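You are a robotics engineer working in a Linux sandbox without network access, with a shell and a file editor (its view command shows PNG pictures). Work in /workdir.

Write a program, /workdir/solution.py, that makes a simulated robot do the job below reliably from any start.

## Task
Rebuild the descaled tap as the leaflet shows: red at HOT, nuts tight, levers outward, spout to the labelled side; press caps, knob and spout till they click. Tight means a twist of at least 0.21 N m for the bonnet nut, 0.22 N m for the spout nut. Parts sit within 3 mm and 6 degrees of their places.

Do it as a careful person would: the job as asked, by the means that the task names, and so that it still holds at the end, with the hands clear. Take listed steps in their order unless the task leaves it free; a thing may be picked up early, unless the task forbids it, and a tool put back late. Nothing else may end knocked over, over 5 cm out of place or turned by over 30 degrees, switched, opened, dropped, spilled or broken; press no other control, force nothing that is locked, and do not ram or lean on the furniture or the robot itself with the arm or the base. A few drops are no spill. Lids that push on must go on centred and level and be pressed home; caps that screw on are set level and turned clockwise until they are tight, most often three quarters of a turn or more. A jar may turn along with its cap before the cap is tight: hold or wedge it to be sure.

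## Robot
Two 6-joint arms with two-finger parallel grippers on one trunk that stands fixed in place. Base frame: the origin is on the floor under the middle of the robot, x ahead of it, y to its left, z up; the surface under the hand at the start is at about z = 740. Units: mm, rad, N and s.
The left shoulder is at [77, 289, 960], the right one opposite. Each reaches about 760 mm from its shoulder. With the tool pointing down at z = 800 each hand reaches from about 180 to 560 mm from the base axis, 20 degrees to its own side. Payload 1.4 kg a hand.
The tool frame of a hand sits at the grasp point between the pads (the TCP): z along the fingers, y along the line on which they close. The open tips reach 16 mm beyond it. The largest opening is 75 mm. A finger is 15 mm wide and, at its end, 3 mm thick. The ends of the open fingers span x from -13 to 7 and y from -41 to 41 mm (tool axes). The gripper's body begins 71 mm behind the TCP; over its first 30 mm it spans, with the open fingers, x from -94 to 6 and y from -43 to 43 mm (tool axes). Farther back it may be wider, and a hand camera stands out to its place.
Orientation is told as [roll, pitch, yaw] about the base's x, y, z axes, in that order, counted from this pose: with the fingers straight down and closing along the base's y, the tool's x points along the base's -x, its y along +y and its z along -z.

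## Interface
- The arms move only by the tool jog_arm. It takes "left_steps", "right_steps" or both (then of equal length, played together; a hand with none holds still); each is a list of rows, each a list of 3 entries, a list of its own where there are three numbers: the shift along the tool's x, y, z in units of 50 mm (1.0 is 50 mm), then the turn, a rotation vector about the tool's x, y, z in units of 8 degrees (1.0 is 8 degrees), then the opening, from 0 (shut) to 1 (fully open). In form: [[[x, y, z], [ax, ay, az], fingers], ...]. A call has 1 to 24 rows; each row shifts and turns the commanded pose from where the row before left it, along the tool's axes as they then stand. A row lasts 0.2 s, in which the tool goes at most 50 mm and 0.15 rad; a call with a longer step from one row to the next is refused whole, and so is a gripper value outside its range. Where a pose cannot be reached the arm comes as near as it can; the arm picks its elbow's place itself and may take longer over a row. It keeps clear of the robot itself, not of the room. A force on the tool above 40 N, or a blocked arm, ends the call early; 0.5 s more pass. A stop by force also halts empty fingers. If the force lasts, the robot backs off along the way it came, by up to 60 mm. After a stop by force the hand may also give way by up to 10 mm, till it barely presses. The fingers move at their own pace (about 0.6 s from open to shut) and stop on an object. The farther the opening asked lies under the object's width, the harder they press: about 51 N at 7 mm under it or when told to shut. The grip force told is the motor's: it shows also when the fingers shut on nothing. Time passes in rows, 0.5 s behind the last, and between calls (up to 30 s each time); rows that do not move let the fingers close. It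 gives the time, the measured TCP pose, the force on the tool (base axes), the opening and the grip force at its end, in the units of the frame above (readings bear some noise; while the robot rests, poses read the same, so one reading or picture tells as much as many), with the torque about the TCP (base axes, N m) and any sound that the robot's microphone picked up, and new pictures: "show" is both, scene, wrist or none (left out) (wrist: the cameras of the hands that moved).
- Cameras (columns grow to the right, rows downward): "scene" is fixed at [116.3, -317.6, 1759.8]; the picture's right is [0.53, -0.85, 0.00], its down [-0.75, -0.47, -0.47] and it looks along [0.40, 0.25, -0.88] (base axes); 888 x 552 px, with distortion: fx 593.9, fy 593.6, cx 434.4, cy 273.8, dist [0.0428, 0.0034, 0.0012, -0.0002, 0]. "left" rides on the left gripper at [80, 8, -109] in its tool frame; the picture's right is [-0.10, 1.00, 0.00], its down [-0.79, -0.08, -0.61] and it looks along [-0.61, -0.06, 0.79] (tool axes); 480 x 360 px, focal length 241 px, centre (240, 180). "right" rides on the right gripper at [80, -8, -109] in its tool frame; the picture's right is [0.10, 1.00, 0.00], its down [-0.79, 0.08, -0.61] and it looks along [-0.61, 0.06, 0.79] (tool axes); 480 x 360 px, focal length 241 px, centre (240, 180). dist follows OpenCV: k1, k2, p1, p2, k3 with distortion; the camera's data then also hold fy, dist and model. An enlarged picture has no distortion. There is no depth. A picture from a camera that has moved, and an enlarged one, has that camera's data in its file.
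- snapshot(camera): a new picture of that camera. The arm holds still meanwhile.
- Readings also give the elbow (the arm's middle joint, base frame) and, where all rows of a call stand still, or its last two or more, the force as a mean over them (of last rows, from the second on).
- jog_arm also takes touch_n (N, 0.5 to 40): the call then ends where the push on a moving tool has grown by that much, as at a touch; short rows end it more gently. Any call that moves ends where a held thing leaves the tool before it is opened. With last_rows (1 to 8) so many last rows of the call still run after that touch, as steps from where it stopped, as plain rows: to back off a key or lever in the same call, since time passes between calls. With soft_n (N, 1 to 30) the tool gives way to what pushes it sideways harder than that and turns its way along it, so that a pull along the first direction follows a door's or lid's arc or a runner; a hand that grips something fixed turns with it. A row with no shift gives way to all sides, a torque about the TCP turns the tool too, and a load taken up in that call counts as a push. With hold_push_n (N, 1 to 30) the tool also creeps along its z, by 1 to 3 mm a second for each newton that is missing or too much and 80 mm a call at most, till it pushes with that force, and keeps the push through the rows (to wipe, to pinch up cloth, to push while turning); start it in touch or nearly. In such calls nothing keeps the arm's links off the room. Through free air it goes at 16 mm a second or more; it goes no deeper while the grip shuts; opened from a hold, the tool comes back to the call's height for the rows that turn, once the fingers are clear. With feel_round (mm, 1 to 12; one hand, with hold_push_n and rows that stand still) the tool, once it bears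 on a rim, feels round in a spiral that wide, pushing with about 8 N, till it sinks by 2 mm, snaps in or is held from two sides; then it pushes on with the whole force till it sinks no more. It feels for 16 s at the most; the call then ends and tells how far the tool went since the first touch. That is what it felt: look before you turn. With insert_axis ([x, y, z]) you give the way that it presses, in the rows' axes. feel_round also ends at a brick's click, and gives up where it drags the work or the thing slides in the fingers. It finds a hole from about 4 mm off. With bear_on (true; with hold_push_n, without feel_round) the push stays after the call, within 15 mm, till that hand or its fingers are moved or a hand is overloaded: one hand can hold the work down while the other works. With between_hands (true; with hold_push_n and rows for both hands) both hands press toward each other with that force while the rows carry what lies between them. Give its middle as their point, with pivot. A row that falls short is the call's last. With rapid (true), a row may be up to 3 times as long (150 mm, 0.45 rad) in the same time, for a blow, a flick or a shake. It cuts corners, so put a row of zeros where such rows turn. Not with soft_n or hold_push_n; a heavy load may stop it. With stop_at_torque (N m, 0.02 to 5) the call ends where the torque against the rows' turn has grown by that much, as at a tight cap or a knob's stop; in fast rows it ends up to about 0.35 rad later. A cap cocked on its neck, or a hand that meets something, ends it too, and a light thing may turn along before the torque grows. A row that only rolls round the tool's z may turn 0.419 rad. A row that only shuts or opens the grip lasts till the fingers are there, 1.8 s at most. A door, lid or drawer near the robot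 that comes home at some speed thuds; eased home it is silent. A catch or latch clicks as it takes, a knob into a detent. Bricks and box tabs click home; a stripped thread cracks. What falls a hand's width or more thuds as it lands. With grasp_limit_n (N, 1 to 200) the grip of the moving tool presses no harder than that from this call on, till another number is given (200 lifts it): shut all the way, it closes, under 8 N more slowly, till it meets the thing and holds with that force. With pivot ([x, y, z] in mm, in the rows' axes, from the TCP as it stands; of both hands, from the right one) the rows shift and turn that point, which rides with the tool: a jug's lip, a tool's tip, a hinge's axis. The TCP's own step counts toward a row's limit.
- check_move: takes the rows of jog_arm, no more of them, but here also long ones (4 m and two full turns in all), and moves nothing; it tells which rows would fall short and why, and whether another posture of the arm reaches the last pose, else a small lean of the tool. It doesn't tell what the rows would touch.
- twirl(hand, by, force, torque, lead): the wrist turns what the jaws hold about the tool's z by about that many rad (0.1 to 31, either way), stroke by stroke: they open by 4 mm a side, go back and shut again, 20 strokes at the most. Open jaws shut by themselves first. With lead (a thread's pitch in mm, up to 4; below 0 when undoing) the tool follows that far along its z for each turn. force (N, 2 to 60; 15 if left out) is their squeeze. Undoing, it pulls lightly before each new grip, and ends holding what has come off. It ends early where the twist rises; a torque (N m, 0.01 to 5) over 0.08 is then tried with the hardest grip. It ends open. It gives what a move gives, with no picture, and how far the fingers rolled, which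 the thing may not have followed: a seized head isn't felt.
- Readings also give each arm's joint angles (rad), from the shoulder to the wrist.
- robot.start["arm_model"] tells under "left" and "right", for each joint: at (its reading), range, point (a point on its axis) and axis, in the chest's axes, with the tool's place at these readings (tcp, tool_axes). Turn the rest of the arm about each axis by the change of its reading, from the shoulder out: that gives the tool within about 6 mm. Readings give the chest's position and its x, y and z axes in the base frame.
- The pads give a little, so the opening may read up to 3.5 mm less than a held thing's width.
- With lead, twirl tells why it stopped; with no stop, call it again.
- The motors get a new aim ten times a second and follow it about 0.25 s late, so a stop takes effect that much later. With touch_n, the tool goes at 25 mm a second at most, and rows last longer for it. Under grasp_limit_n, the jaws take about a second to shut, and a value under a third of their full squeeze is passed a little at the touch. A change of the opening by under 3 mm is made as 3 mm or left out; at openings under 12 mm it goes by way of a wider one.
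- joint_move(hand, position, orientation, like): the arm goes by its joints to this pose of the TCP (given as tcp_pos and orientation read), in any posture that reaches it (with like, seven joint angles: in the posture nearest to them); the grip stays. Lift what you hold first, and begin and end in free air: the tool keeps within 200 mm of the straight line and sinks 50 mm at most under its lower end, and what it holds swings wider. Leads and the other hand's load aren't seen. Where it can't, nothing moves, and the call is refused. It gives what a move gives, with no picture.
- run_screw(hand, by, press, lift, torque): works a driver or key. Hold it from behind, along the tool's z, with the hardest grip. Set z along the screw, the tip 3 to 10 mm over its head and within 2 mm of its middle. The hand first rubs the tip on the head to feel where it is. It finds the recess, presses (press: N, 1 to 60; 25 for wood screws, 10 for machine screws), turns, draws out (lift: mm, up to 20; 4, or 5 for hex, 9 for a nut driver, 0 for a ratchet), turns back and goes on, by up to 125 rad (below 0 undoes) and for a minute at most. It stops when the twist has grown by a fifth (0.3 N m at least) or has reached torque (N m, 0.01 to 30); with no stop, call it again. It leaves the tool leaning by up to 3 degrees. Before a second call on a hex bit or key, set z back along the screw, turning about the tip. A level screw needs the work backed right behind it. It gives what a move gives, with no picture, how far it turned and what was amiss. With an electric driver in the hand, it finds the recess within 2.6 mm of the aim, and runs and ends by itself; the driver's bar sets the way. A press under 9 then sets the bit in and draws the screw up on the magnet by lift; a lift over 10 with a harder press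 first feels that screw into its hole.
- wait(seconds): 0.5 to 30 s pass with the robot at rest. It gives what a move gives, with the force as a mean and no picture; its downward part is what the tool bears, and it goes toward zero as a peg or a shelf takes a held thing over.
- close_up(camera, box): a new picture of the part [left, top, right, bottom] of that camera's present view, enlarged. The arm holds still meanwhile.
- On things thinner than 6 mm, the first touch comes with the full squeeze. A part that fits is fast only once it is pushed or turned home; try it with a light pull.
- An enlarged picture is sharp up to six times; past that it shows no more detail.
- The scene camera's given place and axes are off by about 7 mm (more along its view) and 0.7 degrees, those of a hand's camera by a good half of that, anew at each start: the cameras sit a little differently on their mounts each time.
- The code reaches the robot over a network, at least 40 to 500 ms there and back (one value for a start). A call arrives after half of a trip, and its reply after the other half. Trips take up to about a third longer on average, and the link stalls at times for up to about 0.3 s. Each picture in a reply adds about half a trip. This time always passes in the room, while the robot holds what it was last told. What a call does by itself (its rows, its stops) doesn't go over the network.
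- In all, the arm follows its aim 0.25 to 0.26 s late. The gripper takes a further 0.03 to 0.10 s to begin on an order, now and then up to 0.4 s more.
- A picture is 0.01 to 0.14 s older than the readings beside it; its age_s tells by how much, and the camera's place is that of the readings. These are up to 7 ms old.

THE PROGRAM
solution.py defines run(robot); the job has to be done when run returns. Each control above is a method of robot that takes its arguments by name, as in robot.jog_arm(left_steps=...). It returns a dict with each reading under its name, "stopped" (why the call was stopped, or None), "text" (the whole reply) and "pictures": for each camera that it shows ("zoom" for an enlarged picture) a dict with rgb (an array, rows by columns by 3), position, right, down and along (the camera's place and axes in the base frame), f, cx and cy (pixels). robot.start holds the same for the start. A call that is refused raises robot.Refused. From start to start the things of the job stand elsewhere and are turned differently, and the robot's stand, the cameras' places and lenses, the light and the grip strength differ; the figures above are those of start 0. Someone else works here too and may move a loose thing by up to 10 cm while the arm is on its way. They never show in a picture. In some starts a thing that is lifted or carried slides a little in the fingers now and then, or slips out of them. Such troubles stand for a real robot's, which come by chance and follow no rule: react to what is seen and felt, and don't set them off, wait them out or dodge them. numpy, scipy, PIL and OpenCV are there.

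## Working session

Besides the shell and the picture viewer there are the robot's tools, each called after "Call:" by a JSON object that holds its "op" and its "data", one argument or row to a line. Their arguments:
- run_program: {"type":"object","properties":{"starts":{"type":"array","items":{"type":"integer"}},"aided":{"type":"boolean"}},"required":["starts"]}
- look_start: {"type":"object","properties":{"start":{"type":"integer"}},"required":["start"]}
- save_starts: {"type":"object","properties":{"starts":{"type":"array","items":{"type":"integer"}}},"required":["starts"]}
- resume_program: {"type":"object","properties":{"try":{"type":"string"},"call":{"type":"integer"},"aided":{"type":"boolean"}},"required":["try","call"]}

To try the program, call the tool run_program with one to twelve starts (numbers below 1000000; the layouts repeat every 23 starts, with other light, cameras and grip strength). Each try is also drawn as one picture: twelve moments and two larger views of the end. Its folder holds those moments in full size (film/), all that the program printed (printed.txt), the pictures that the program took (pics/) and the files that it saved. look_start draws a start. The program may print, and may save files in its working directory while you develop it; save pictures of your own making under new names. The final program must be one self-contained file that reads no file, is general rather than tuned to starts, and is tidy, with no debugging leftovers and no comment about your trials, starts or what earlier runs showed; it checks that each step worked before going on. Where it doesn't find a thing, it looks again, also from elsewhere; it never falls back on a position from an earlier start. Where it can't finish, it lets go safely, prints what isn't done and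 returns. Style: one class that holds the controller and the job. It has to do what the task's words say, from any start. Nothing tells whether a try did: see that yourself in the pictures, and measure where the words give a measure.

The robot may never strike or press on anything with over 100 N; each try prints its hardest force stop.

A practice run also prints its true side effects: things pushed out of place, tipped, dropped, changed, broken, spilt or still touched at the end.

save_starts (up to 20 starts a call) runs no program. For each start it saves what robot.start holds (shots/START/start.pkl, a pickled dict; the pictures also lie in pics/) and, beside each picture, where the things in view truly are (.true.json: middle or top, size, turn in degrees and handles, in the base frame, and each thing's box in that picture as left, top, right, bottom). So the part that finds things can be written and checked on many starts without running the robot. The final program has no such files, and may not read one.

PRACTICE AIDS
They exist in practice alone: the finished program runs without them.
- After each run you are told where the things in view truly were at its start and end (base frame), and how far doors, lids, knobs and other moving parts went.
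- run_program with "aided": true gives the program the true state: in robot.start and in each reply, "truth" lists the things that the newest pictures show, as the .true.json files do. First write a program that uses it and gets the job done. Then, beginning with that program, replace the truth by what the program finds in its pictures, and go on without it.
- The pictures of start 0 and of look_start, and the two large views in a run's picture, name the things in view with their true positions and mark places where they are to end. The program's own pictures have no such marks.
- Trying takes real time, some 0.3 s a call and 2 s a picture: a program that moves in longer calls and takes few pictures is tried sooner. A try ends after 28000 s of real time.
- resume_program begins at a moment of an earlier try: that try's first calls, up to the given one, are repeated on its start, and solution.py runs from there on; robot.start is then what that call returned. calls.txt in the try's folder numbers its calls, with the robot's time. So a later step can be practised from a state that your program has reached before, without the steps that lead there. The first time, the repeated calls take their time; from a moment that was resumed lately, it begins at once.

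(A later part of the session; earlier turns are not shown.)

View /workdir/m1.png

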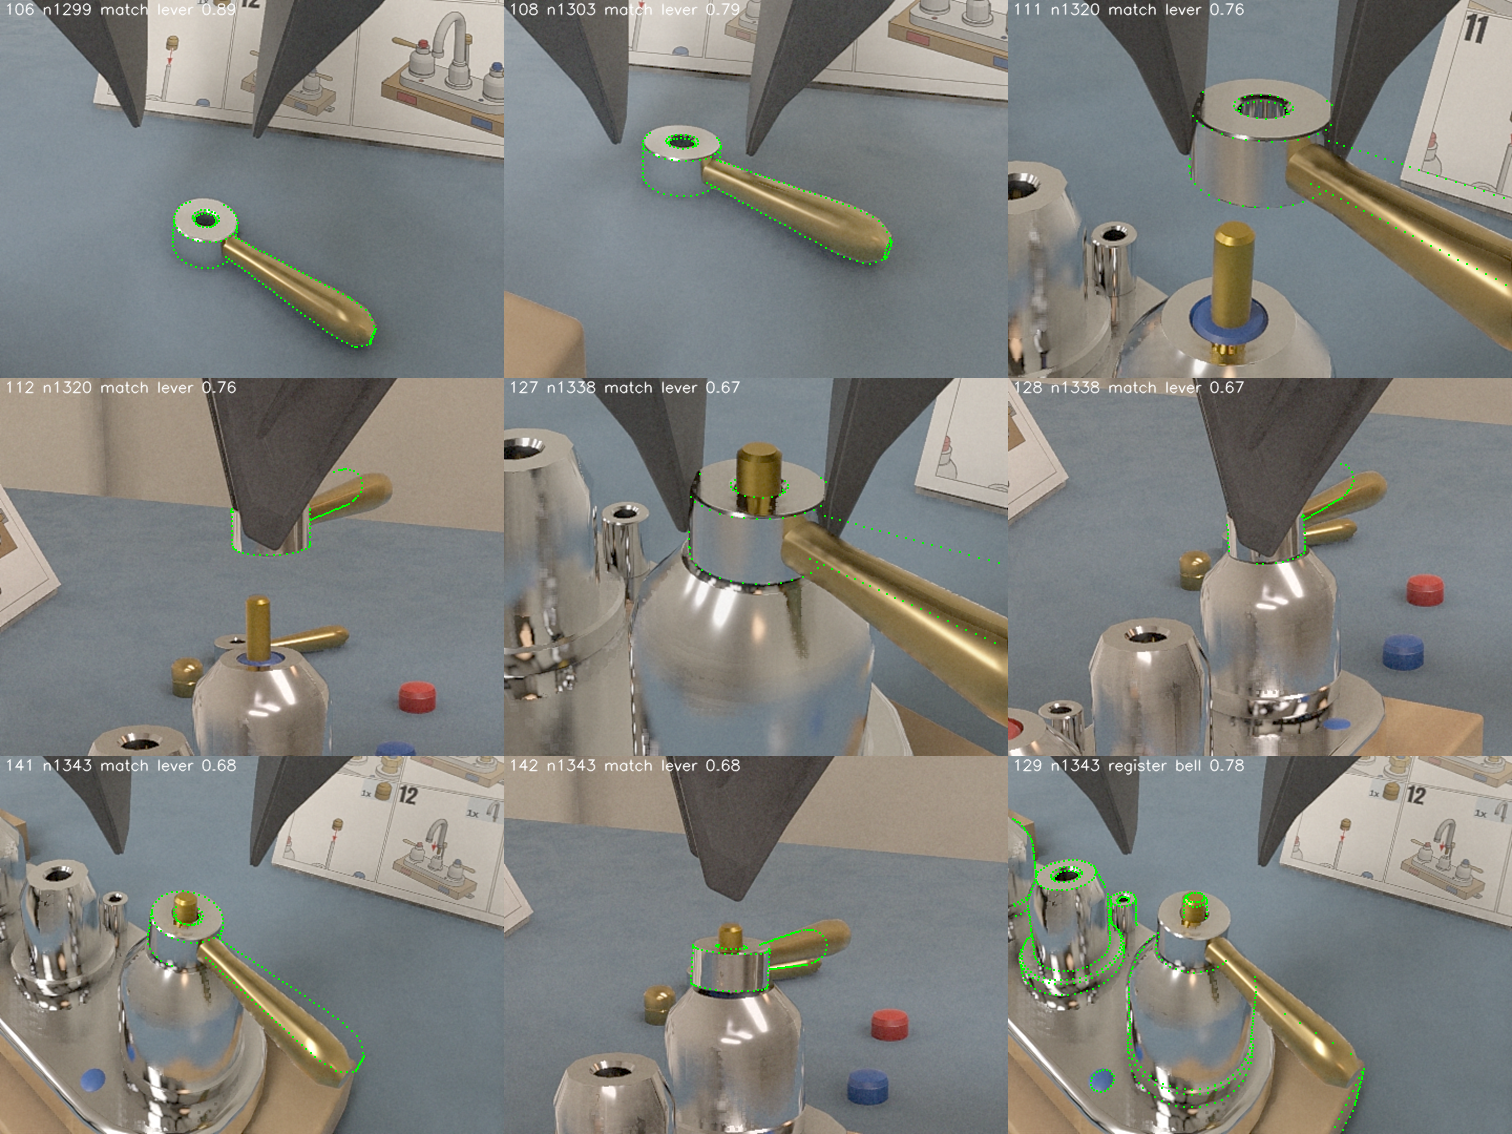

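```bash
cd /workdir && ls src exp dev && wc -l src/*.py && cat src/a_head.py src/b_solids.py
```

```text
dev:
V.pkl
V2.pkl
ba.py
base0.py
base1.py
cands.pkl
common.py
core.py
d1.py
d2.py
d3.py
ed.py
f1.py
f2.py
f3.py
g.pkl
g1.py
g2.py
g3.py
g4.py
go.sh
harness.py
k1.py
k2.py
k3.py
kin.py
lg.py
mk.sh
n1.py
nv.py
p1.py
pu.py
r1.py
r2.py
r3.py
scenecams.pkl
shape.py
sq.py
t1.py
t2.py
t3.py
t4.py
t5.py
t6.py
t7.py
v1.py
viz.py
vv.py

exp:
e1.py
e2.py
e3.py
e4.py
e5.py
lib.py
m.py

src:
a_head.py
b_solids.py
b_tap.py
b_uparts.py
b_vkinds.py
c_const.py
m_motion.py
n_see.py
p_plan.py
p_survey.py
q_handle.py
q_screw.py
r_job.py
   99 src/a_head.py
  320 src/b_solids.py
   24 src/b_tap.py
   38 src/b_uparts.py
   43 src/b_vkinds.py
   44 src/c_const.py
  239 src/m_motion.py
   90 src/n_see.py
  165 src/p_plan.py
  171 src/p_survey.py
  262 src/q_handle.py
   53 src/q_screw.py
   26 src/r_job.py
 1574 total
"""Rebuilds the basin tap, part by part, in the order of its leaflet.

Lengths are in mm, angles in rad.  Poses are 4 x 4 matrices.  A small motion is six numbers: a shift, then a rotation
vector about a given point.
"""
from types import SimpleNamespace as Record

import cv2
import numpy as np
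from scipy.optimize import least_squares
from scipy.spatial import cKDTree
from scipy.spatial.transform import Rotation

DEG = np.pi / 180
AHEAD, LEFT, UP = np.eye(3)
FINGERS_DOWN = np.diag([-1.0, 1.0, -1.0])
UNTURNED = np.zeros((1, 3))
TIPPED = np.vstack([UNTURNED] + [[np.cos(a), np.sin(a), 0] for a in np.arange(6) * np.pi / 3]) * 9 * DEG
JOINTS = [0, 1, 3, 4, 5, 6]
FINGERTIP = np.array([7.0, 0.0, 16.0])
CAMERA_BODY, CAMERA_RADIUS = np.array([87.0, 0.0, -118.0]), 30.0


# ---------------------------------------------------------------------------------------------------------------- poses

def turn(vector):
    return cv2.Rodrigues(np.array(vector, float))[0]


def frame(position=(0, 0, 0), rotation=np.eye(3)):
    pose = np.eye(4)
    pose[:3, :3], pose[:3, 3] = rotation, position
    return pose


def inverse(pose):
    return frame(-pose[:3, :3].T @ pose[:3, 3], pose[:3, :3].T)


def apply(pose, points):
    return np.asarray(points, float) @ pose[:3, :3].T + pose[:3, 3]


def shifted(pose, by):
    return frame(pose[:3, 3] + by, pose[:3, :3])


def shifts(*ranges):
    """All shifts on a grid, as poses.  Each range is an array of vectors."""
    vectors = np.zeros((1, 3))
    for steps in ranges:
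        vectors = (vectors[:, None] + steps).reshape(-1, 3)
    poses = np.tile(np.eye(4), (len(vectors), 1, 1))
    poses[:, :3, 3] = vectors
    return poses


def both_ways(direction, reach, step):
    return np.outer(np.arange(-int(reach / step), int(reach / step) + 1) * step, direction)


def motion(step, pivot):
    rotation = turn(step[3:])
    return frame(pivot + step[:3] - rotation @ pivot, rotation)


def difference(start, end):
    return np.r_[end[:3, 3] - start[:3, 3], Rotation.from_matrix(end[:3, :3] @ start[:3, :3].T).as_rotvec()]


def leaning(tilt, yaw):
    """The tool's orientation with the fingers leaning by tilt from straight down toward the heading yaw."""
    return turn([0, 0, yaw]) @ turn([0, -tilt, 0]) @ FINGERS_DOWN


def spin(angle, point=np.zeros(3)):
    """A turn about the vertical through a point."""
    return motion(np.array([0, 0, 0, 0, 0, angle]), point)


def lean_of(pose):
    return float(np.arccos(min(pose[2, 2], 1.0)))


def bearing(vector):
    return float(np.arctan2(vector[1], vector[0]))


def wrap(angle, period=2 * np.pi):
    return (angle + period / 2) % period - period / 2


def unit(vectors):
    return vectors / np.maximum(np.linalg.norm(vectors, axis=-1, keepdims=True), 1e-9)


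def norm(vector):
    return float(np.linalg.norm(vector))


# --------------------------------------------------------------------------------------------------------------- solids
# A solid tells which of its edges may show from an eye point (as points and tangents), and which points lie inside it.

def segment(start, end, spacing=2.0):
    start, end = np.array(start, float), np.array(end, float)
    count = int(np.clip(norm(end - start) / spacing, 2, 30))
    points = start + (np.arange(count)[:, None] + 0.5) / count * (end - start)
    return np.hstack([points, np.tile(unit(end - start), (count, 1))])


def circle(radius, z):
    count = int(np.clip(3 * radius, 20, 56))
    angles = (np.arange(count) + 0.5) * 2 * np.pi / count
    c, s = np.cos(angles), np.sin(angles)
    return np.column_stack([radius * c, radius * s, np.full(count, z), -s, c, np.zeros(count)])


def thinned(points):
    return points[np.unique(np.round(points / 4), axis=0, return_index=True)[1]]


def lathe(profile, pose=np.eye(4), sides=0, rims=None, bends=()):
    """A body of revolution.  The (r, z) profile runs up the outside; with sides, its widest part is a prism.  Of its
    corners, the rims always show as edges and the bends only as outline."""
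    profile = np.array(profile, float)
    widest, low, high = profile[:, 0].max(), profile[:, 1].min(), profile[:, 1].max()
    section = np.zeros((int(10 * (high - low)) + 5, int(10 * widest) + 5), np.uint8)
    cv2.fillPoly(section, [np.round(10 * (profile - [0, low]) + [0, 2]).astype(np.int32)], 1)
    section = cv2.erode(section, np.ones((3, 3), np.uint8)) > 0
    angles = (np.arange(sides + 1) + 0.5) * 2 * np.pi / max(sides, 1)
    corners = np.column_stack([np.cos(angles), np.sin(angles)]) * widest / np.cos(np.pi / max(sides, 3))
    fixed = [np.zeros((0, 6))]
    for r, z in profile if rims is None else profile[rims]:
        if sides and r == widest:
            fixed += [segment([*a, z], [*b, z]) for a, b in zip(corners, corners[1:])]
        elif r > 0:
            fixed.append(circle(r, z))
    walls = [(a, b) for a, b in zip(profile, profile[1:]) if b[1] - a[1] > 2]

    def edges(eye):
        found = list(fixed)
        for i in bends:
            ring = circle(*profile[i])
            ray = eye - ring[:, :3]
            outward = (ray[:, :2] * ring[:, :2]).sum(1) / profile[i, 0]
            below, above = (dz * outward - dr * ray[:, 2] for dr, dz in np.diff(profile[i - 1:i + 2], axis=0))
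            found.append(ring[below * above < 0])
        for (r0, z0), (r1, z1) in walls:
            if sides and r0 == r1 == widest:
                found += [segment([*a, z0], [*a, z1]) for a in corners[1:]]
                continue
            cosine = (r0 + (r1 - r0) / (z1 - z0) * (eye[2] - z0)) / max(np.hypot(*eye[:2]), 1e-6)
            for sign in (1, -1) if abs(cosine) < 0.95 else ():
                angle = np.arctan2(eye[1], eye[0]) + sign * np.arccos(cosine)
                way = np.array([np.cos(angle), np.sin(angle)])
                found.append(segment([*(r0 * way), z0], [*(r1 * way), z1], 1.5))
        return np.vstack(found)

    def inside(p):
        r = np.hypot(p[..., 0], p[..., 1])
        if sides:
            flat = r * np.cos(wrap(np.arctan2(p[..., 1], p[..., 0]), 2 * np.pi / sides))
            r = np.maximum(flat, np.minimum(r, widest - 1))
        return section[np.clip(10 * (p[..., 2] - low) + 2.5, 0, len(section) - 1).astype(int),
                       np.minimum(10 * r + 0.5, section.shape[1] - 1).astype(int)]

    reach = 1.16 * widest
    levels = np.vstack([np.linspace(a, b, int(norm(b - a) / 6) + 2) for a, b in zip(profile, profile[1:])])
    skin = np.vstack([circle(r * (reach / widest if sides else 1), z)[::2, :3] for r, z in levels])
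    return Record(pose=pose, edges=edges, inside=inside, skin=thinned(skin), low=np.array([-reach, -reach, low]),
                  high=np.array([reach, reach, high]))


def rod(start, end, radius):
    """A cylinder of which only the flanks show."""
    way = np.array(end, float) - start
    rotation = Rotation.align_vectors([way], [UP])[0].as_matrix()
    return lathe([(0, 0), (radius, 0), (radius, norm(way)), (0, norm(way))], frame(start, rotation), rims=[])


def block(low, high, lines=()):
    """A box that hides what is behind it, and shows the given lines."""
    low, high = np.array(low, float), np.array(high, float)
    fixed = np.vstack([np.zeros((0, 6))] + [segment(a, b, 4) for a, b in lines])
    x, y = np.meshgrid(*(np.linspace(a, b, int((b - a) / 9) + 2) for a, b in zip(low[:2], high[:2])))
    skin = np.column_stack([x.ravel(), y.ravel(), np.full(x.size, high[2])])
    return Record(pose=np.eye(4), edges=lambda eye: fixed, skin=skin, low=low, high=high,
                  inside=lambda p: ((p > low + 0.1) & (p < high - 0.1)).all(-1))


def board(x, y, z, rounding):
    """A board with rounded edges that lies on the table."""
    half, middle = np.array([x, y, z / 2]) - rounding, np.array([0, 0, z / 2])
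    solids = []
    for along, first, second in np.eye(3), np.eye(3)[[1, 2, 0]], np.eye(3)[[2, 0, 1]]:
        solids.append(block(middle - half - rounding * along, middle + half + rounding * along))
        for corner in first + second, first - second, second - first, -first - second:
            solids.append(rod(middle + half * (corner - along), middle + half * (corner + along), rounding))
    return solids


def squashed(solid, ratio):
    """A rubber ring that is pinched to a ratio of its width along y."""
    scale = np.array([1, ratio, 1])
    return Record(pose=solid.pose, edges=lambda eye: solid.edges(eye / scale) * np.tile(scale, 2), skin=solid.skin * scale,
                  inside=lambda p: solid.inside(p / scale), low=solid.low * scale, high=solid.high * scale)


def skin(body):
    return np.vstack([apply(body.pose @ solid.pose, solid.skin) for solid in body.solids])


def finger_thickness(z):
    return np.interp(z, [-62, -15, 14], [27, 8, 2.3])


def fingers(width):
    """The gripper at an opening, in the tool's frame."""
    def inside(p):
        x, y, z = p[..., 0], np.abs(p[..., 1]) - width / 2, p[..., 2]
        return (x < 8) & (x > 0.925 * (z - 14) - 7.5) & (z < 15.5) & (y > 0.2) & (y < finger_thickness(z) + 1.5)

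    return [Record(pose=np.eye(4), inside=inside, low=np.array([-80, low, -64]), high=np.array([8, low + 30, 16]))
            for low in (width / 2, -width / 2 - 30)] + [block([-94, -70, -100], [14, 70, -64])]


def gripper_gap(points, narrow, wide):
    """How near points in the tool's frame come to the hand, while its opening goes from narrow to wide."""
    def outside(*excess):
        excess = np.array(excess)
        return (np.linalg.norm(np.maximum(excess, 0), axis=0) + np.minimum(excess.max(0), 0)).min(initial=200)

    x, y, z = points[:, 0], np.abs(points[:, 1]), points[:, 2]
    return min(outside(np.maximum(x - 7, 0.73 * (0.925 * (z - 16) - 6 - x)), np.maximum(z - 16, -71 - z),
                       np.maximum(narrow / 2 - y, y - wide / 2 - finger_thickness(z))),
               outside(np.maximum(x - 8, -94 - x), y - max(48, wide / 2 + 30), np.maximum(z + 64, -105 - z)),
               outside(np.hypot(x + 44, y) - 52, np.maximum(z + 100, -280 - z)),
               outside(np.maximum(x - 80, -x), y - 20, np.abs(z + 122) - 18),
               outside(np.linalg.norm(points - CAMERA_BODY, axis=1) - CAMERA_RADIUS))


def fingertips(width):
    """The outline of the fingertips as the hand's camera sees it, in the tool's frame."""
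    edges = []
    for side in (1, -1):
        for start, end, spacing in (((6, 0, 14.2), (-5, 0, 14.2), 1), ((-7, 0, 13.1), (-26.4, 0, -7.8), 2),
                                    ((7, 2.5, 13.2), (7, 7.8, -13.8), 2), ((7, 0.3, 14.2), (7, 2, 14.2), 0.2)):
            edges.append(segment(*((np.array(p) + [0, width / 2, 0]) * [1, side, 1] for p in (start, end)), spacing))
    return np.vstack(edges)


def hidden(points, eye, bodies):
    """Which points the bodies hide from the eye."""
    result = np.zeros(len(points), bool)
    for body in bodies:
        for solid in body.solids:
            local = inverse(body.pose @ solid.pose)
            start = apply(local, points)
            ray = apply(local, eye) - start
            ray[np.abs(ray) < 1e-9] = 1e-9
            a, b = (solid.low - start) / ray, (solid.high - start) / ray
            near, far = np.maximum(np.minimum(a, b).max(1), 0), np.minimum(np.maximum(a, b).min(1), 1)
            hit = np.flatnonzero((near < far) & ~result)
            if len(hit):
                steps = near[hit, None] + (far - near)[hit, None] * np.linspace(0.02, 0.98, 32)
                result[hit] = solid.inside(start[hit, None] + ray[hit, None] * steps[..., None]).any(1)
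    return result


# ------------------------------------------------------------------------------------------------------------- pictures

def project(view, points):
    local = (points - view.pose[:3, 3]) @ view.pose[:3, :3]
    return local[..., :2] / np.maximum(local[..., 2:], 1) * view.f + view.centre


def in_picture(view, pixels, margin=3):
    return ((pixels > margin) & (pixels < np.array(view.image.shape[1::-1]) - 1 - margin)).all(-1)


def pixels_per_mm(view, point):
    return view.f / max((point - view.pose[:3, 3]) @ view.pose[:3, 2], 1)


def normals(view, edges):
    along = project(view, edges[:, :3] + 0.1 * edges[:, 3:]) - project(view, edges[:, :3])
    return unit(along[:, ::-1] * [1, -1])


def move_edges(pose, edges):
    return np.hstack([apply(pose, edges[:, :3]), edges[:, 3:] @ pose[:3, :3].T])


def outline(view, bodies, others=(), margin=3):
    """The edges of the bodies that show in a view, when the other bodies stand there too."""
    eye, edges = view.pose[:3, 3], []
    for body in bodies:
        for solid in body.solids:
            pose = body.pose @ solid.pose
            edges.append(move_edges(pose, solid.edges(apply(inverse(pose), eye))))
    edges = np.vstack(edges)
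    edges = edges[in_picture(view, project(view, edges[:, :3]), margin)]
    return edges[~hidden(edges[:, :3], eye, [*bodies, *others])]


def edge_maps(view, blur):
    """How much each pixel looks like an edge, for eight directions of its normal."""
    blur = max(1.0, round(2 * blur) / 2)
    if blur not in view.maps:
        gx, gy = (cv2.Sobel(view.image, cv2.CV_32F, *way) / 8 for way in ((1, 0), (0, 1)))
        across = [np.linalg.norm(gx * np.cos(a) + gy * np.sin(a), axis=2) for a in np.arange(8, dtype='f') * np.pi / 8]
        maps = [np.maximum(across[i] - 1.5 * across[(i + 4) % 8] - view.noise, 0) for i in range(8)]
        view.maps[blur] = np.stack([cv2.GaussianBlur(m / (m + 3), (0, 0), blur) for m in maps]) * np.hypot(1, blur / 1.5)
        view.maps[blur][:, [0, -1]] = view.maps[blur][:, :, [0, -1]] = 0
    return view.maps[blur]


def rate(view, edges, motions, blur):
    """How well the edges match the picture after each of the motions."""
    maps = edge_maps(view, blur)
    normal = normals(view, edges)
    direction = np.round(np.arctan2(normal[:, 1], normal[:, 0]) / np.pi * 8).astype(int) % 8
    moved = edges[:, :3] @ motions[:, :3, :3].transpose(0, 2, 1) + motions[:, None, :3, 3]
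    pixels = np.clip(project(view, moved) + 0.5, 0, [maps.shape[2] - 1, maps.shape[1] - 1]).astype(int)
    return maps[direction, pixels[..., 1], pixels[..., 0]].mean(1)


def colour_at(view, points):
    """The logarithm of the colour that most of these points have in a view."""
    pixels = project(view, points)
    pixels = np.round(pixels[in_picture(view, pixels)]).astype(int)
    return np.log(np.median(view.rgb[pixels[:, 1], pixels[:, 0]], axis=0) + 3) if len(pixels) else np.zeros(3)


def warmth(view, points):
    red, _, blue = colour_at(view, points)
    return red - blue


def tint(view, body, others):
    """The colour of a body against that of the table round it."""
    points, eye = skin(body), view.pose[:3, 3]
    around = apply(body.pose, circle(np.abs(body.solids[0].high[:2]).max() + 7, 0)[:, :3])
    return colour_at(view, points[~hidden(points, eye, [body, *others])]) - colour_at(view, around)


def nearest_edges(view, pixels, normal, reach):
    """Looks along each normal for a strong edge close by.  Returns the offsets and strengths."""
    offsets = np.arange(-reach - 1, reach + 1.01, 0.5)
    profile = 0
    for aside in (-1.5, 0, 1.5):
        at = (pixels[:, None] + normal[:, None] * offsets[:, None] + aside * normal[:, None, ::-1] * [1, -1]).astype('f')
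        profile = profile + cv2.remap(view.image, at[..., 0], at[..., 1], cv2.INTER_CUBIC, borderMode=cv2.BORDER_REPLICATE)
    slope = np.linalg.norm(profile[:, 2:] - profile[:, :-2], axis=2) / 3
    before, middle, after, offsets = slope[:, :-2], slope[:, 1:-1], slope[:, 2:], offsets[2:-2]
    merit = (middle >= before) & (middle > after) & (middle > 0.6 + 1.7 * view.noise)
    merit = merit * np.sqrt(middle) * np.exp(-0.5 * (offsets / (0.6 * reach)) ** 2)
    best = np.arange(len(pixels)), merit.argmax(1)
    a, b, c = before[best], middle[best], after[best]
    return offsets[best[1]] + 0.25 * (a - c) / np.minimum(a - 2 * b + c, -1e-6), b * (merit[best] > 0)


def align(sights, pivot, spread, reaches, start=np.eye(4)):
    """Finds the rigid motion that lays edges onto their pictures.  sights are (view, edges); spread is how far each of
    the six numbers of the motion may be expected to go.  Returns the motion, its information and the matched share."""
    prior, moved, share = np.diag(1 / np.square(spread)), start, 0.0
    information = prior
    sights = [(view, edges) for view, edges in sights if len(edges)]
    for reach in reaches if sights else ():
        matches = []
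        for view, edges in sights:
            now = move_edges(moved, edges)
            pixels, normal = project(view, now[:, :3]), normals(view, now)
            offset, strength = nearest_edges(view, pixels, normal, reach * view.grain)
            matches.append((view, edges[:, :3], normal, pixels + normal * offset[:, None], strength / (strength + 3)))
        for _ in range(4):
            step = difference(frame(pivot), moved @ frame(pivot))
            information, pull, hits = prior.copy(), -prior @ step, []
            for view, points, normal, seen, trust in matches:
                points = apply(moved, points)
                pixels, depth = project(view, points), (points - view.pose[:3, 3]) @ view.pose[:3, 2]
                error = ((seen - pixels) * normal).sum(1) / view.grain
                slope = np.column_stack([normal * view.f, -((pixels - view.centre) * normal).sum(1)])
                slope = slope @ view.pose[:3, :3].T / (depth[:, None] * view.grain)
                jacobian = np.hstack([slope, np.cross(points - apply(moved, pivot), slope)])
                weight = trust / (1 + (3.5 * error / reach) ** 2) / (0.5 * reach) ** 2
                information += jacobian.T @ (jacobian * weight[:, None])
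                pull += jacobian.T @ (weight * error)
                hits.append((np.abs(error) < 0.8) & (trust > 0))
            moved = motion(np.linalg.solve(information, pull), apply(moved, pivot)) @ moved
            share = float(np.concatenate(hits).mean())
    return moved, information, share


def search(views, body, grid, turns, blur, others=()):
    """Tries a body at each of the turns and shifts.  Returns the best score and the pose that has it."""
    best = -1.0, body.pose
    for vector in turns:
        trial = Record(pose=frame(body.pose[:3, 3], turn(vector) @ body.pose[:3, :3]), solids=body.solids)
        sights = [(view, outline(view, [trial], others, -60)[::2]) for view in views]
        total = sum(rate(view, edges, grid, blur) * len(edges) for view, edges in sights if len(edges))
        score = np.max(total) / max(sum(len(edges) for _, edges in sights), 1)
        if score > best[0]:
            best = score, grid[np.argmax(total)] @ trial.pose
    return best


def refine(views, body, pivot, spread, others=()):
    """Fits a body's pose to the views.  Returns the share of its edges that then show where they should."""
    for reaches in (4, 3), (2.5, 2, 1.5):
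        sights = [(view, outline(view, [body], others)) for view in views]
        moved, _, share = align(sights, apply(body.pose, pivot), spread, reaches)
        body.pose = moved @ body.pose
    return share


def level_grid(reach, step):
    return shifts(both_ways(AHEAD, reach, step), both_ways(LEFT, reach, step))
```

```bash
cd /workdir && cat src/b_tap.py src/b_uparts.py src/b_vkinds.py src/c_const.py
```

```text
# --------------------------------------------------------------------------------------------------------------- models
# The tap's frame stands on the table under the middle post, with -x toward the labels.

SIDE_POST = 76.0
GUIDE = 33.0


def tap_solids():
    solids = board(58, 130, 30.3, 2.5) + [block([-42, -95, 30], [42, 95, 49.5])]
    for side in (1, -1):
        corners = [(-58.1, side * y, z) for y, z in ((56, 9.7), (96, 9.7), (96, 23.7), (56, 23.7), (56, 9.7))]
        solids += [block([0, 0, 0], [1, 1, 1], zip(corners, corners[1:])),
                   lathe([(0, 49), (4.2, 49), (4.2, 50), (0, 50)], frame([-32, side * 61, 0]), rims=[2]),
                   lathe([(0, 50), (12.8, 50), (12.8, 79.6), (12.6, 80), (9.9, 80), (8.7, 78.9), (8.7, 58), (0, 58)],
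                         frame([0, side * SIDE_POST, 0]), rims=[3, 5])]
    return solids + [
        lathe([(0, 50), (12.8, 50), (12.8, 66), (8.8, 66), (8.8, 79.3), (8.3, 80), (6, 80), (5.05, 79), (5.05, 58), (0, 58)],
              rims=[2, 4, 7]),
        lathe([(0, 50), (6.75, 50), (6.75, 68), (4, 68), (3.15, 67.2), (3.15, 50)], frame([GUIDE, 0, 0]), rims=[2, 4])]


def rack_solids():
    return board(22, 110, 38, 1)


STUB, RISER, BOW, DROP = 24, 85.5, 48, 20.5


def spout_solids():
    angles = np.linspace(0, np.pi, 11)
    bow = np.column_stack([BOW * (1 - np.cos(angles)), 0 * angles, STUB + RISER + BOW * np.sin(angles)])
    riser = lathe([(0, 0), (3.7, 0), (4.7, 1), (4.7, STUB), (12.45, STUB), (12.45, STUB + 5), (9.4, STUB + 9),
                   (9.4, STUB + RISER), (0, STUB + RISER)], rims=[1, 2, 4, 5, 6])
    outlet = lathe([(0, -DROP), (10.6, -DROP), (10.6, 11.6 - DROP), (9.4, 11.6 - DROP), (9.4, 0), (0, 0)], frame(bow[-1]),
                   rims=[1, 2])
    return [riser, outlet] + [rod(a, b, 9.4) for a, b in zip(bow, bow[1:])]


SHAPES = {
    'ring': [lathe([(14.3, 0), (24, 0), (24.45, 0.45), (24.45, 6.9), (23.5, 8), (14.3, 8), (13.55, 7.1), (13.55, 0.8)],
                   rims=[2, 3, 4, 5, 6, 7])],
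    'washer': [lathe([(3.5, 0), (7.8, 0), (8.25, 0.45), (8.25, 9.55), (7.8, 10), (4.3, 10), (3.5, 9.2)], rims=[2, 3, 6],
                     bends=[4])],
    'seal': [lathe([(9.9, 0), (12, 0), (12.45, 0.45), (12.45, 9.55), (12, 10), (9.9, 10), (9.2, 9.3), (9.2, 0.7)],
                   rims=[2, 3, 6, 7], bends=[4])],
    'cartridge': [lathe([(0, 0), (6.5, 0), (7.5, 1), (7.5, 14), (11.45, 14), (11.45, 18), (7.5, 18), (7.5, 33), (6.5, 34),
                         (3.9, 34), (3.9, 53), (2.9, 54), (0, 54)], rims=[2, 4, 5, 6, 7, 9, 10, 11], bends=[8])],
    'bonnet nut': [lathe([(13.2, 0), (16, 0), (16, 14), (7.83, 14), (7.83, 10), (13.2, 10)], sides=6, rims=[1, 2, 3])],
    'spout nut': [lathe([(13.2, 0), (17.9, 0), (17.9, 28), (13.2, 40), (6.8, 40), (5.55, 38.5), (5.55, 30), (13.2, 22)],
                        rims=[1, 3, 4, 5])],
    'bell': [lathe([(21, 0), (23.45, 0), (23.45, 25), (22.3, 30), (19, 36.5), (13.5, 42), (7.95, 42), (7.95, 39), (21, 27)],
                   rims=[1, 5, 6], bends=[2, 3, 4])],
    'lever': [lathe([(4.2, 0), (12, 0), (12.5, 0.5), (12.5, 12.5), (12, 13), (5.1, 13), (4.2, 12.1)], rims=[2, 3, 5, 6]),
              lathe([(0, 12), (3.8, 12), (6.2, 56), (5.4, 62), (2.3, 65.3), (0, 65.3)],
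                    frame([0, 0, 7], turn([0, np.pi / 2, 0])), rims=[4], bends=[2, 3])],
    'cap': [lathe([(0, 0), (8.95, 0), (8.95, 7.2), (8.05, 10.25), (4.5, 11.6), (0, 12)], rims=[1, 2, 3], bends=[4])],
    'rod': [lathe([(0, 0), (2, 0), (2.95, 1), (2.95, 89), (2, 90), (0, 90)], rims=[2, 3, 4])],
    'knob': [lathe([(0, 0), (7.2, 0), (7.2, 7), (7.2, 13), (6.5, 15.4), (4.5, 17.2), (0, 17.8)], rims=[1, 2], bends=[3, 4, 5])],
    'spout': spout_solids(),
}


# For each kind of part: where the fingertips take it, its width there, and how hard they squeeze (N).  Then, as heights
# of its bottom over the table: the gates, where it meets something on its way down, and its seat.  Parts that are not
# round have a period, and the headings from which the hand can take them.
def kind(hold, width, squeeze, gates, seat, period=0, headings=(), spread=16.0, entry=7.0):
    return Record(hold=np.array(hold, float), width=width, squeeze=squeeze, gates=gates, seat=seat, period=period * DEG,
                  headings=np.array(headings) * DEG, opening=min(75.0, width + spread), entry=entry)


KINDS = {
    'ring': kind((0, 0, 1.2), 48.9, 40, (80,), 50),
    'seal': kind((0, 0, 2.0), 24.9, 20, (80,), 66, entry=1),
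    'washer': kind((0, 0, 3.5), 16.5, 20, (80,), 56, entry=1),
    'cartridge': kind((0, 0, 21), 15, 40, (80,), 66),
    'bonnet nut': kind((0, 0, 2), 32, 40, (120, 90), 74, 60, range(30, 360, 60)),
    'spout nut': kind((0, 0, 10), 35.8, 40, (80,), 58),
    'bell': kind((0, 0, 8), 46.9, 40, (120, 88, 61), 58),
    'lever': kind((0, 0, 2), 25, 40, (120,), 100, 360, (-135, -125, -55, -45, 45, 55, 125, 135)),
    'cap': kind((0, 0, 1.5), 17.9, 20, (120,), 113),
    'rod': kind((0, 0, 70), 5.9, 30, (68,), 50),
    'knob': kind((0, 0, 3), 14.4, 30, (140,), 130),
    'spout': kind((2 * BOW, 0, STUB + RISER - DROP + 3), 21, 50, (100,), 100 - STUB, 360, range(90, 271, 10)),
}

# Rubber parts are held by closing the fingers only to these openings.
SOFT = {'seal': 17.0, 'washer': 13.3}

# Parts that sit tight: the opening with which the fingertips push them home, and the height at which they bear on them.
PUSHED = {'seal': (19.5, 10), 'washer': (0, 10), 'cartridge': (0, 54), 'cap': (0, 12), 'knob': (0, 17.8)}
CLICKING = 'cap', 'knob', 'spout'

# The colours of parts against the table's, as logarithms of ratios; how high the parts in the rack stand.
TINTS = {('seal', None): (-0.4, 0.07, -0.44), ('washer', None): (-0.72, -0.88, -1.0), ('knob', None): (-0.1, -0.3, -0.8),
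         ('bonnet nut', None): (-0.13, -0.22, -0.95), ('cap', 'red'): (0.5, -0.6, -0.8), ('cap', 'blue'): (-0.5, -0.3, 0.1)}
RACKED = {'cartridge': 24, 'rod': 0, 'spout': 38 - STUB}

# The leaflet's steps: each part, its colour, and its post (1 on the HOT side, -1 on the COLD side, 0 in the middle).
STEPS = [('ring', None, 1), ('ring', None, 0), ('ring', None, -1),
         ('seal', None, 0), ('washer', None, 1), ('washer', None, -1),
         ('cartridge', 'red', 1), ('cartridge', 'blue', -1),
         ('bonnet nut', None, 1), ('bonnet nut', None, -1), ('spout nut', None, 0),
         ('bell', None, 1), ('bell', None, -1), ('lever', None, -1), ('lever', None, 1),
         ('cap', 'red', 1), ('cap', 'blue', -1), ('rod', None, 0), ('knob', None, 0), ('spout', None, 0)]

# The joints: how far each trails its aim (moving up, moving down), and how it answers a short kick.
LAG = np.array([[6, 30, 12, 22, 18, 15], [-6, -37, -25, -22, -18, -15]]) / 1000
KICK = np.array([15, 45, 0, 30, 26, 19]) / 1000
PULSE_YIELD = np.array([0.45, 0.6, 1, 0.44, 0.33, 0.37])
LONGEST_PULSE = np.array([5, 8, 1, 14, 14, 20]) / 1000
SCATTER = np.array([1.5, 2.0, 0, 0.8, 0.6, 0.6]) / 1000
SHOULDER, ELBOW = 1, 2
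STIFFNESS = np.array([80, 80, 80, 10, 10, 10]) * 1000.0
STRAIGHTEST_ELBOW = 0.5

# How far an arm's joint zeros, base and camera may be off, and what a calibrated arm still misses.
CALIBRATION_SPREAD = np.r_[[0.03] * 6, 14, 14, 2.5, 0.004, 0.004, 0.015, 0.3, 0.3, 0.3, [0.005] * 3]
MODEL_ERROR = np.array([0.8, 0.8, 0.8, 0.004, 0.004, 0.004])

TABLE = 740.0
OVERHEAD = 235.0
TILTS = np.array([8, 14, 20, 26, 32, 38, 44, 50, 56]) * DEG
HOVER = 4.0
TRAVEL_GAP = 20.0
STROKE = 60 * DEG
TIGHT = 0.4
RELAY_COST = 12.0
PUSHES = np.array([2, 5, 8, 11, 15, 19, 23, 27, 31, 34])


class Setback(Exception):
    """A step did not work as planned."""


class TapBuilder:
    def __init__(self, robot):
        self.robot, self.heard = robot, ''
        self.scene_camera = self.camera_pose(robot.start['pictures']['scene'])
        self.arms = self.left, self.right = self.make_arm('left'), self.make_arm('right')
        self.tap, self.rack, self.hot_side = None, None, 0
        self.parts = [Record(name=name, colour=colour, kind=KINDS[name], solids=SHAPES[name], state='lost', pose=None,
                             seat=None, grip=None) for name, colour, _ in STEPS]

    @staticmethod
    def camera_pose(picture):
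        axes = np.array([picture['right'], picture['down'], picture['along']]).T
        return frame(picture['position'], Rotation.from_matrix(axes).as_matrix())
```

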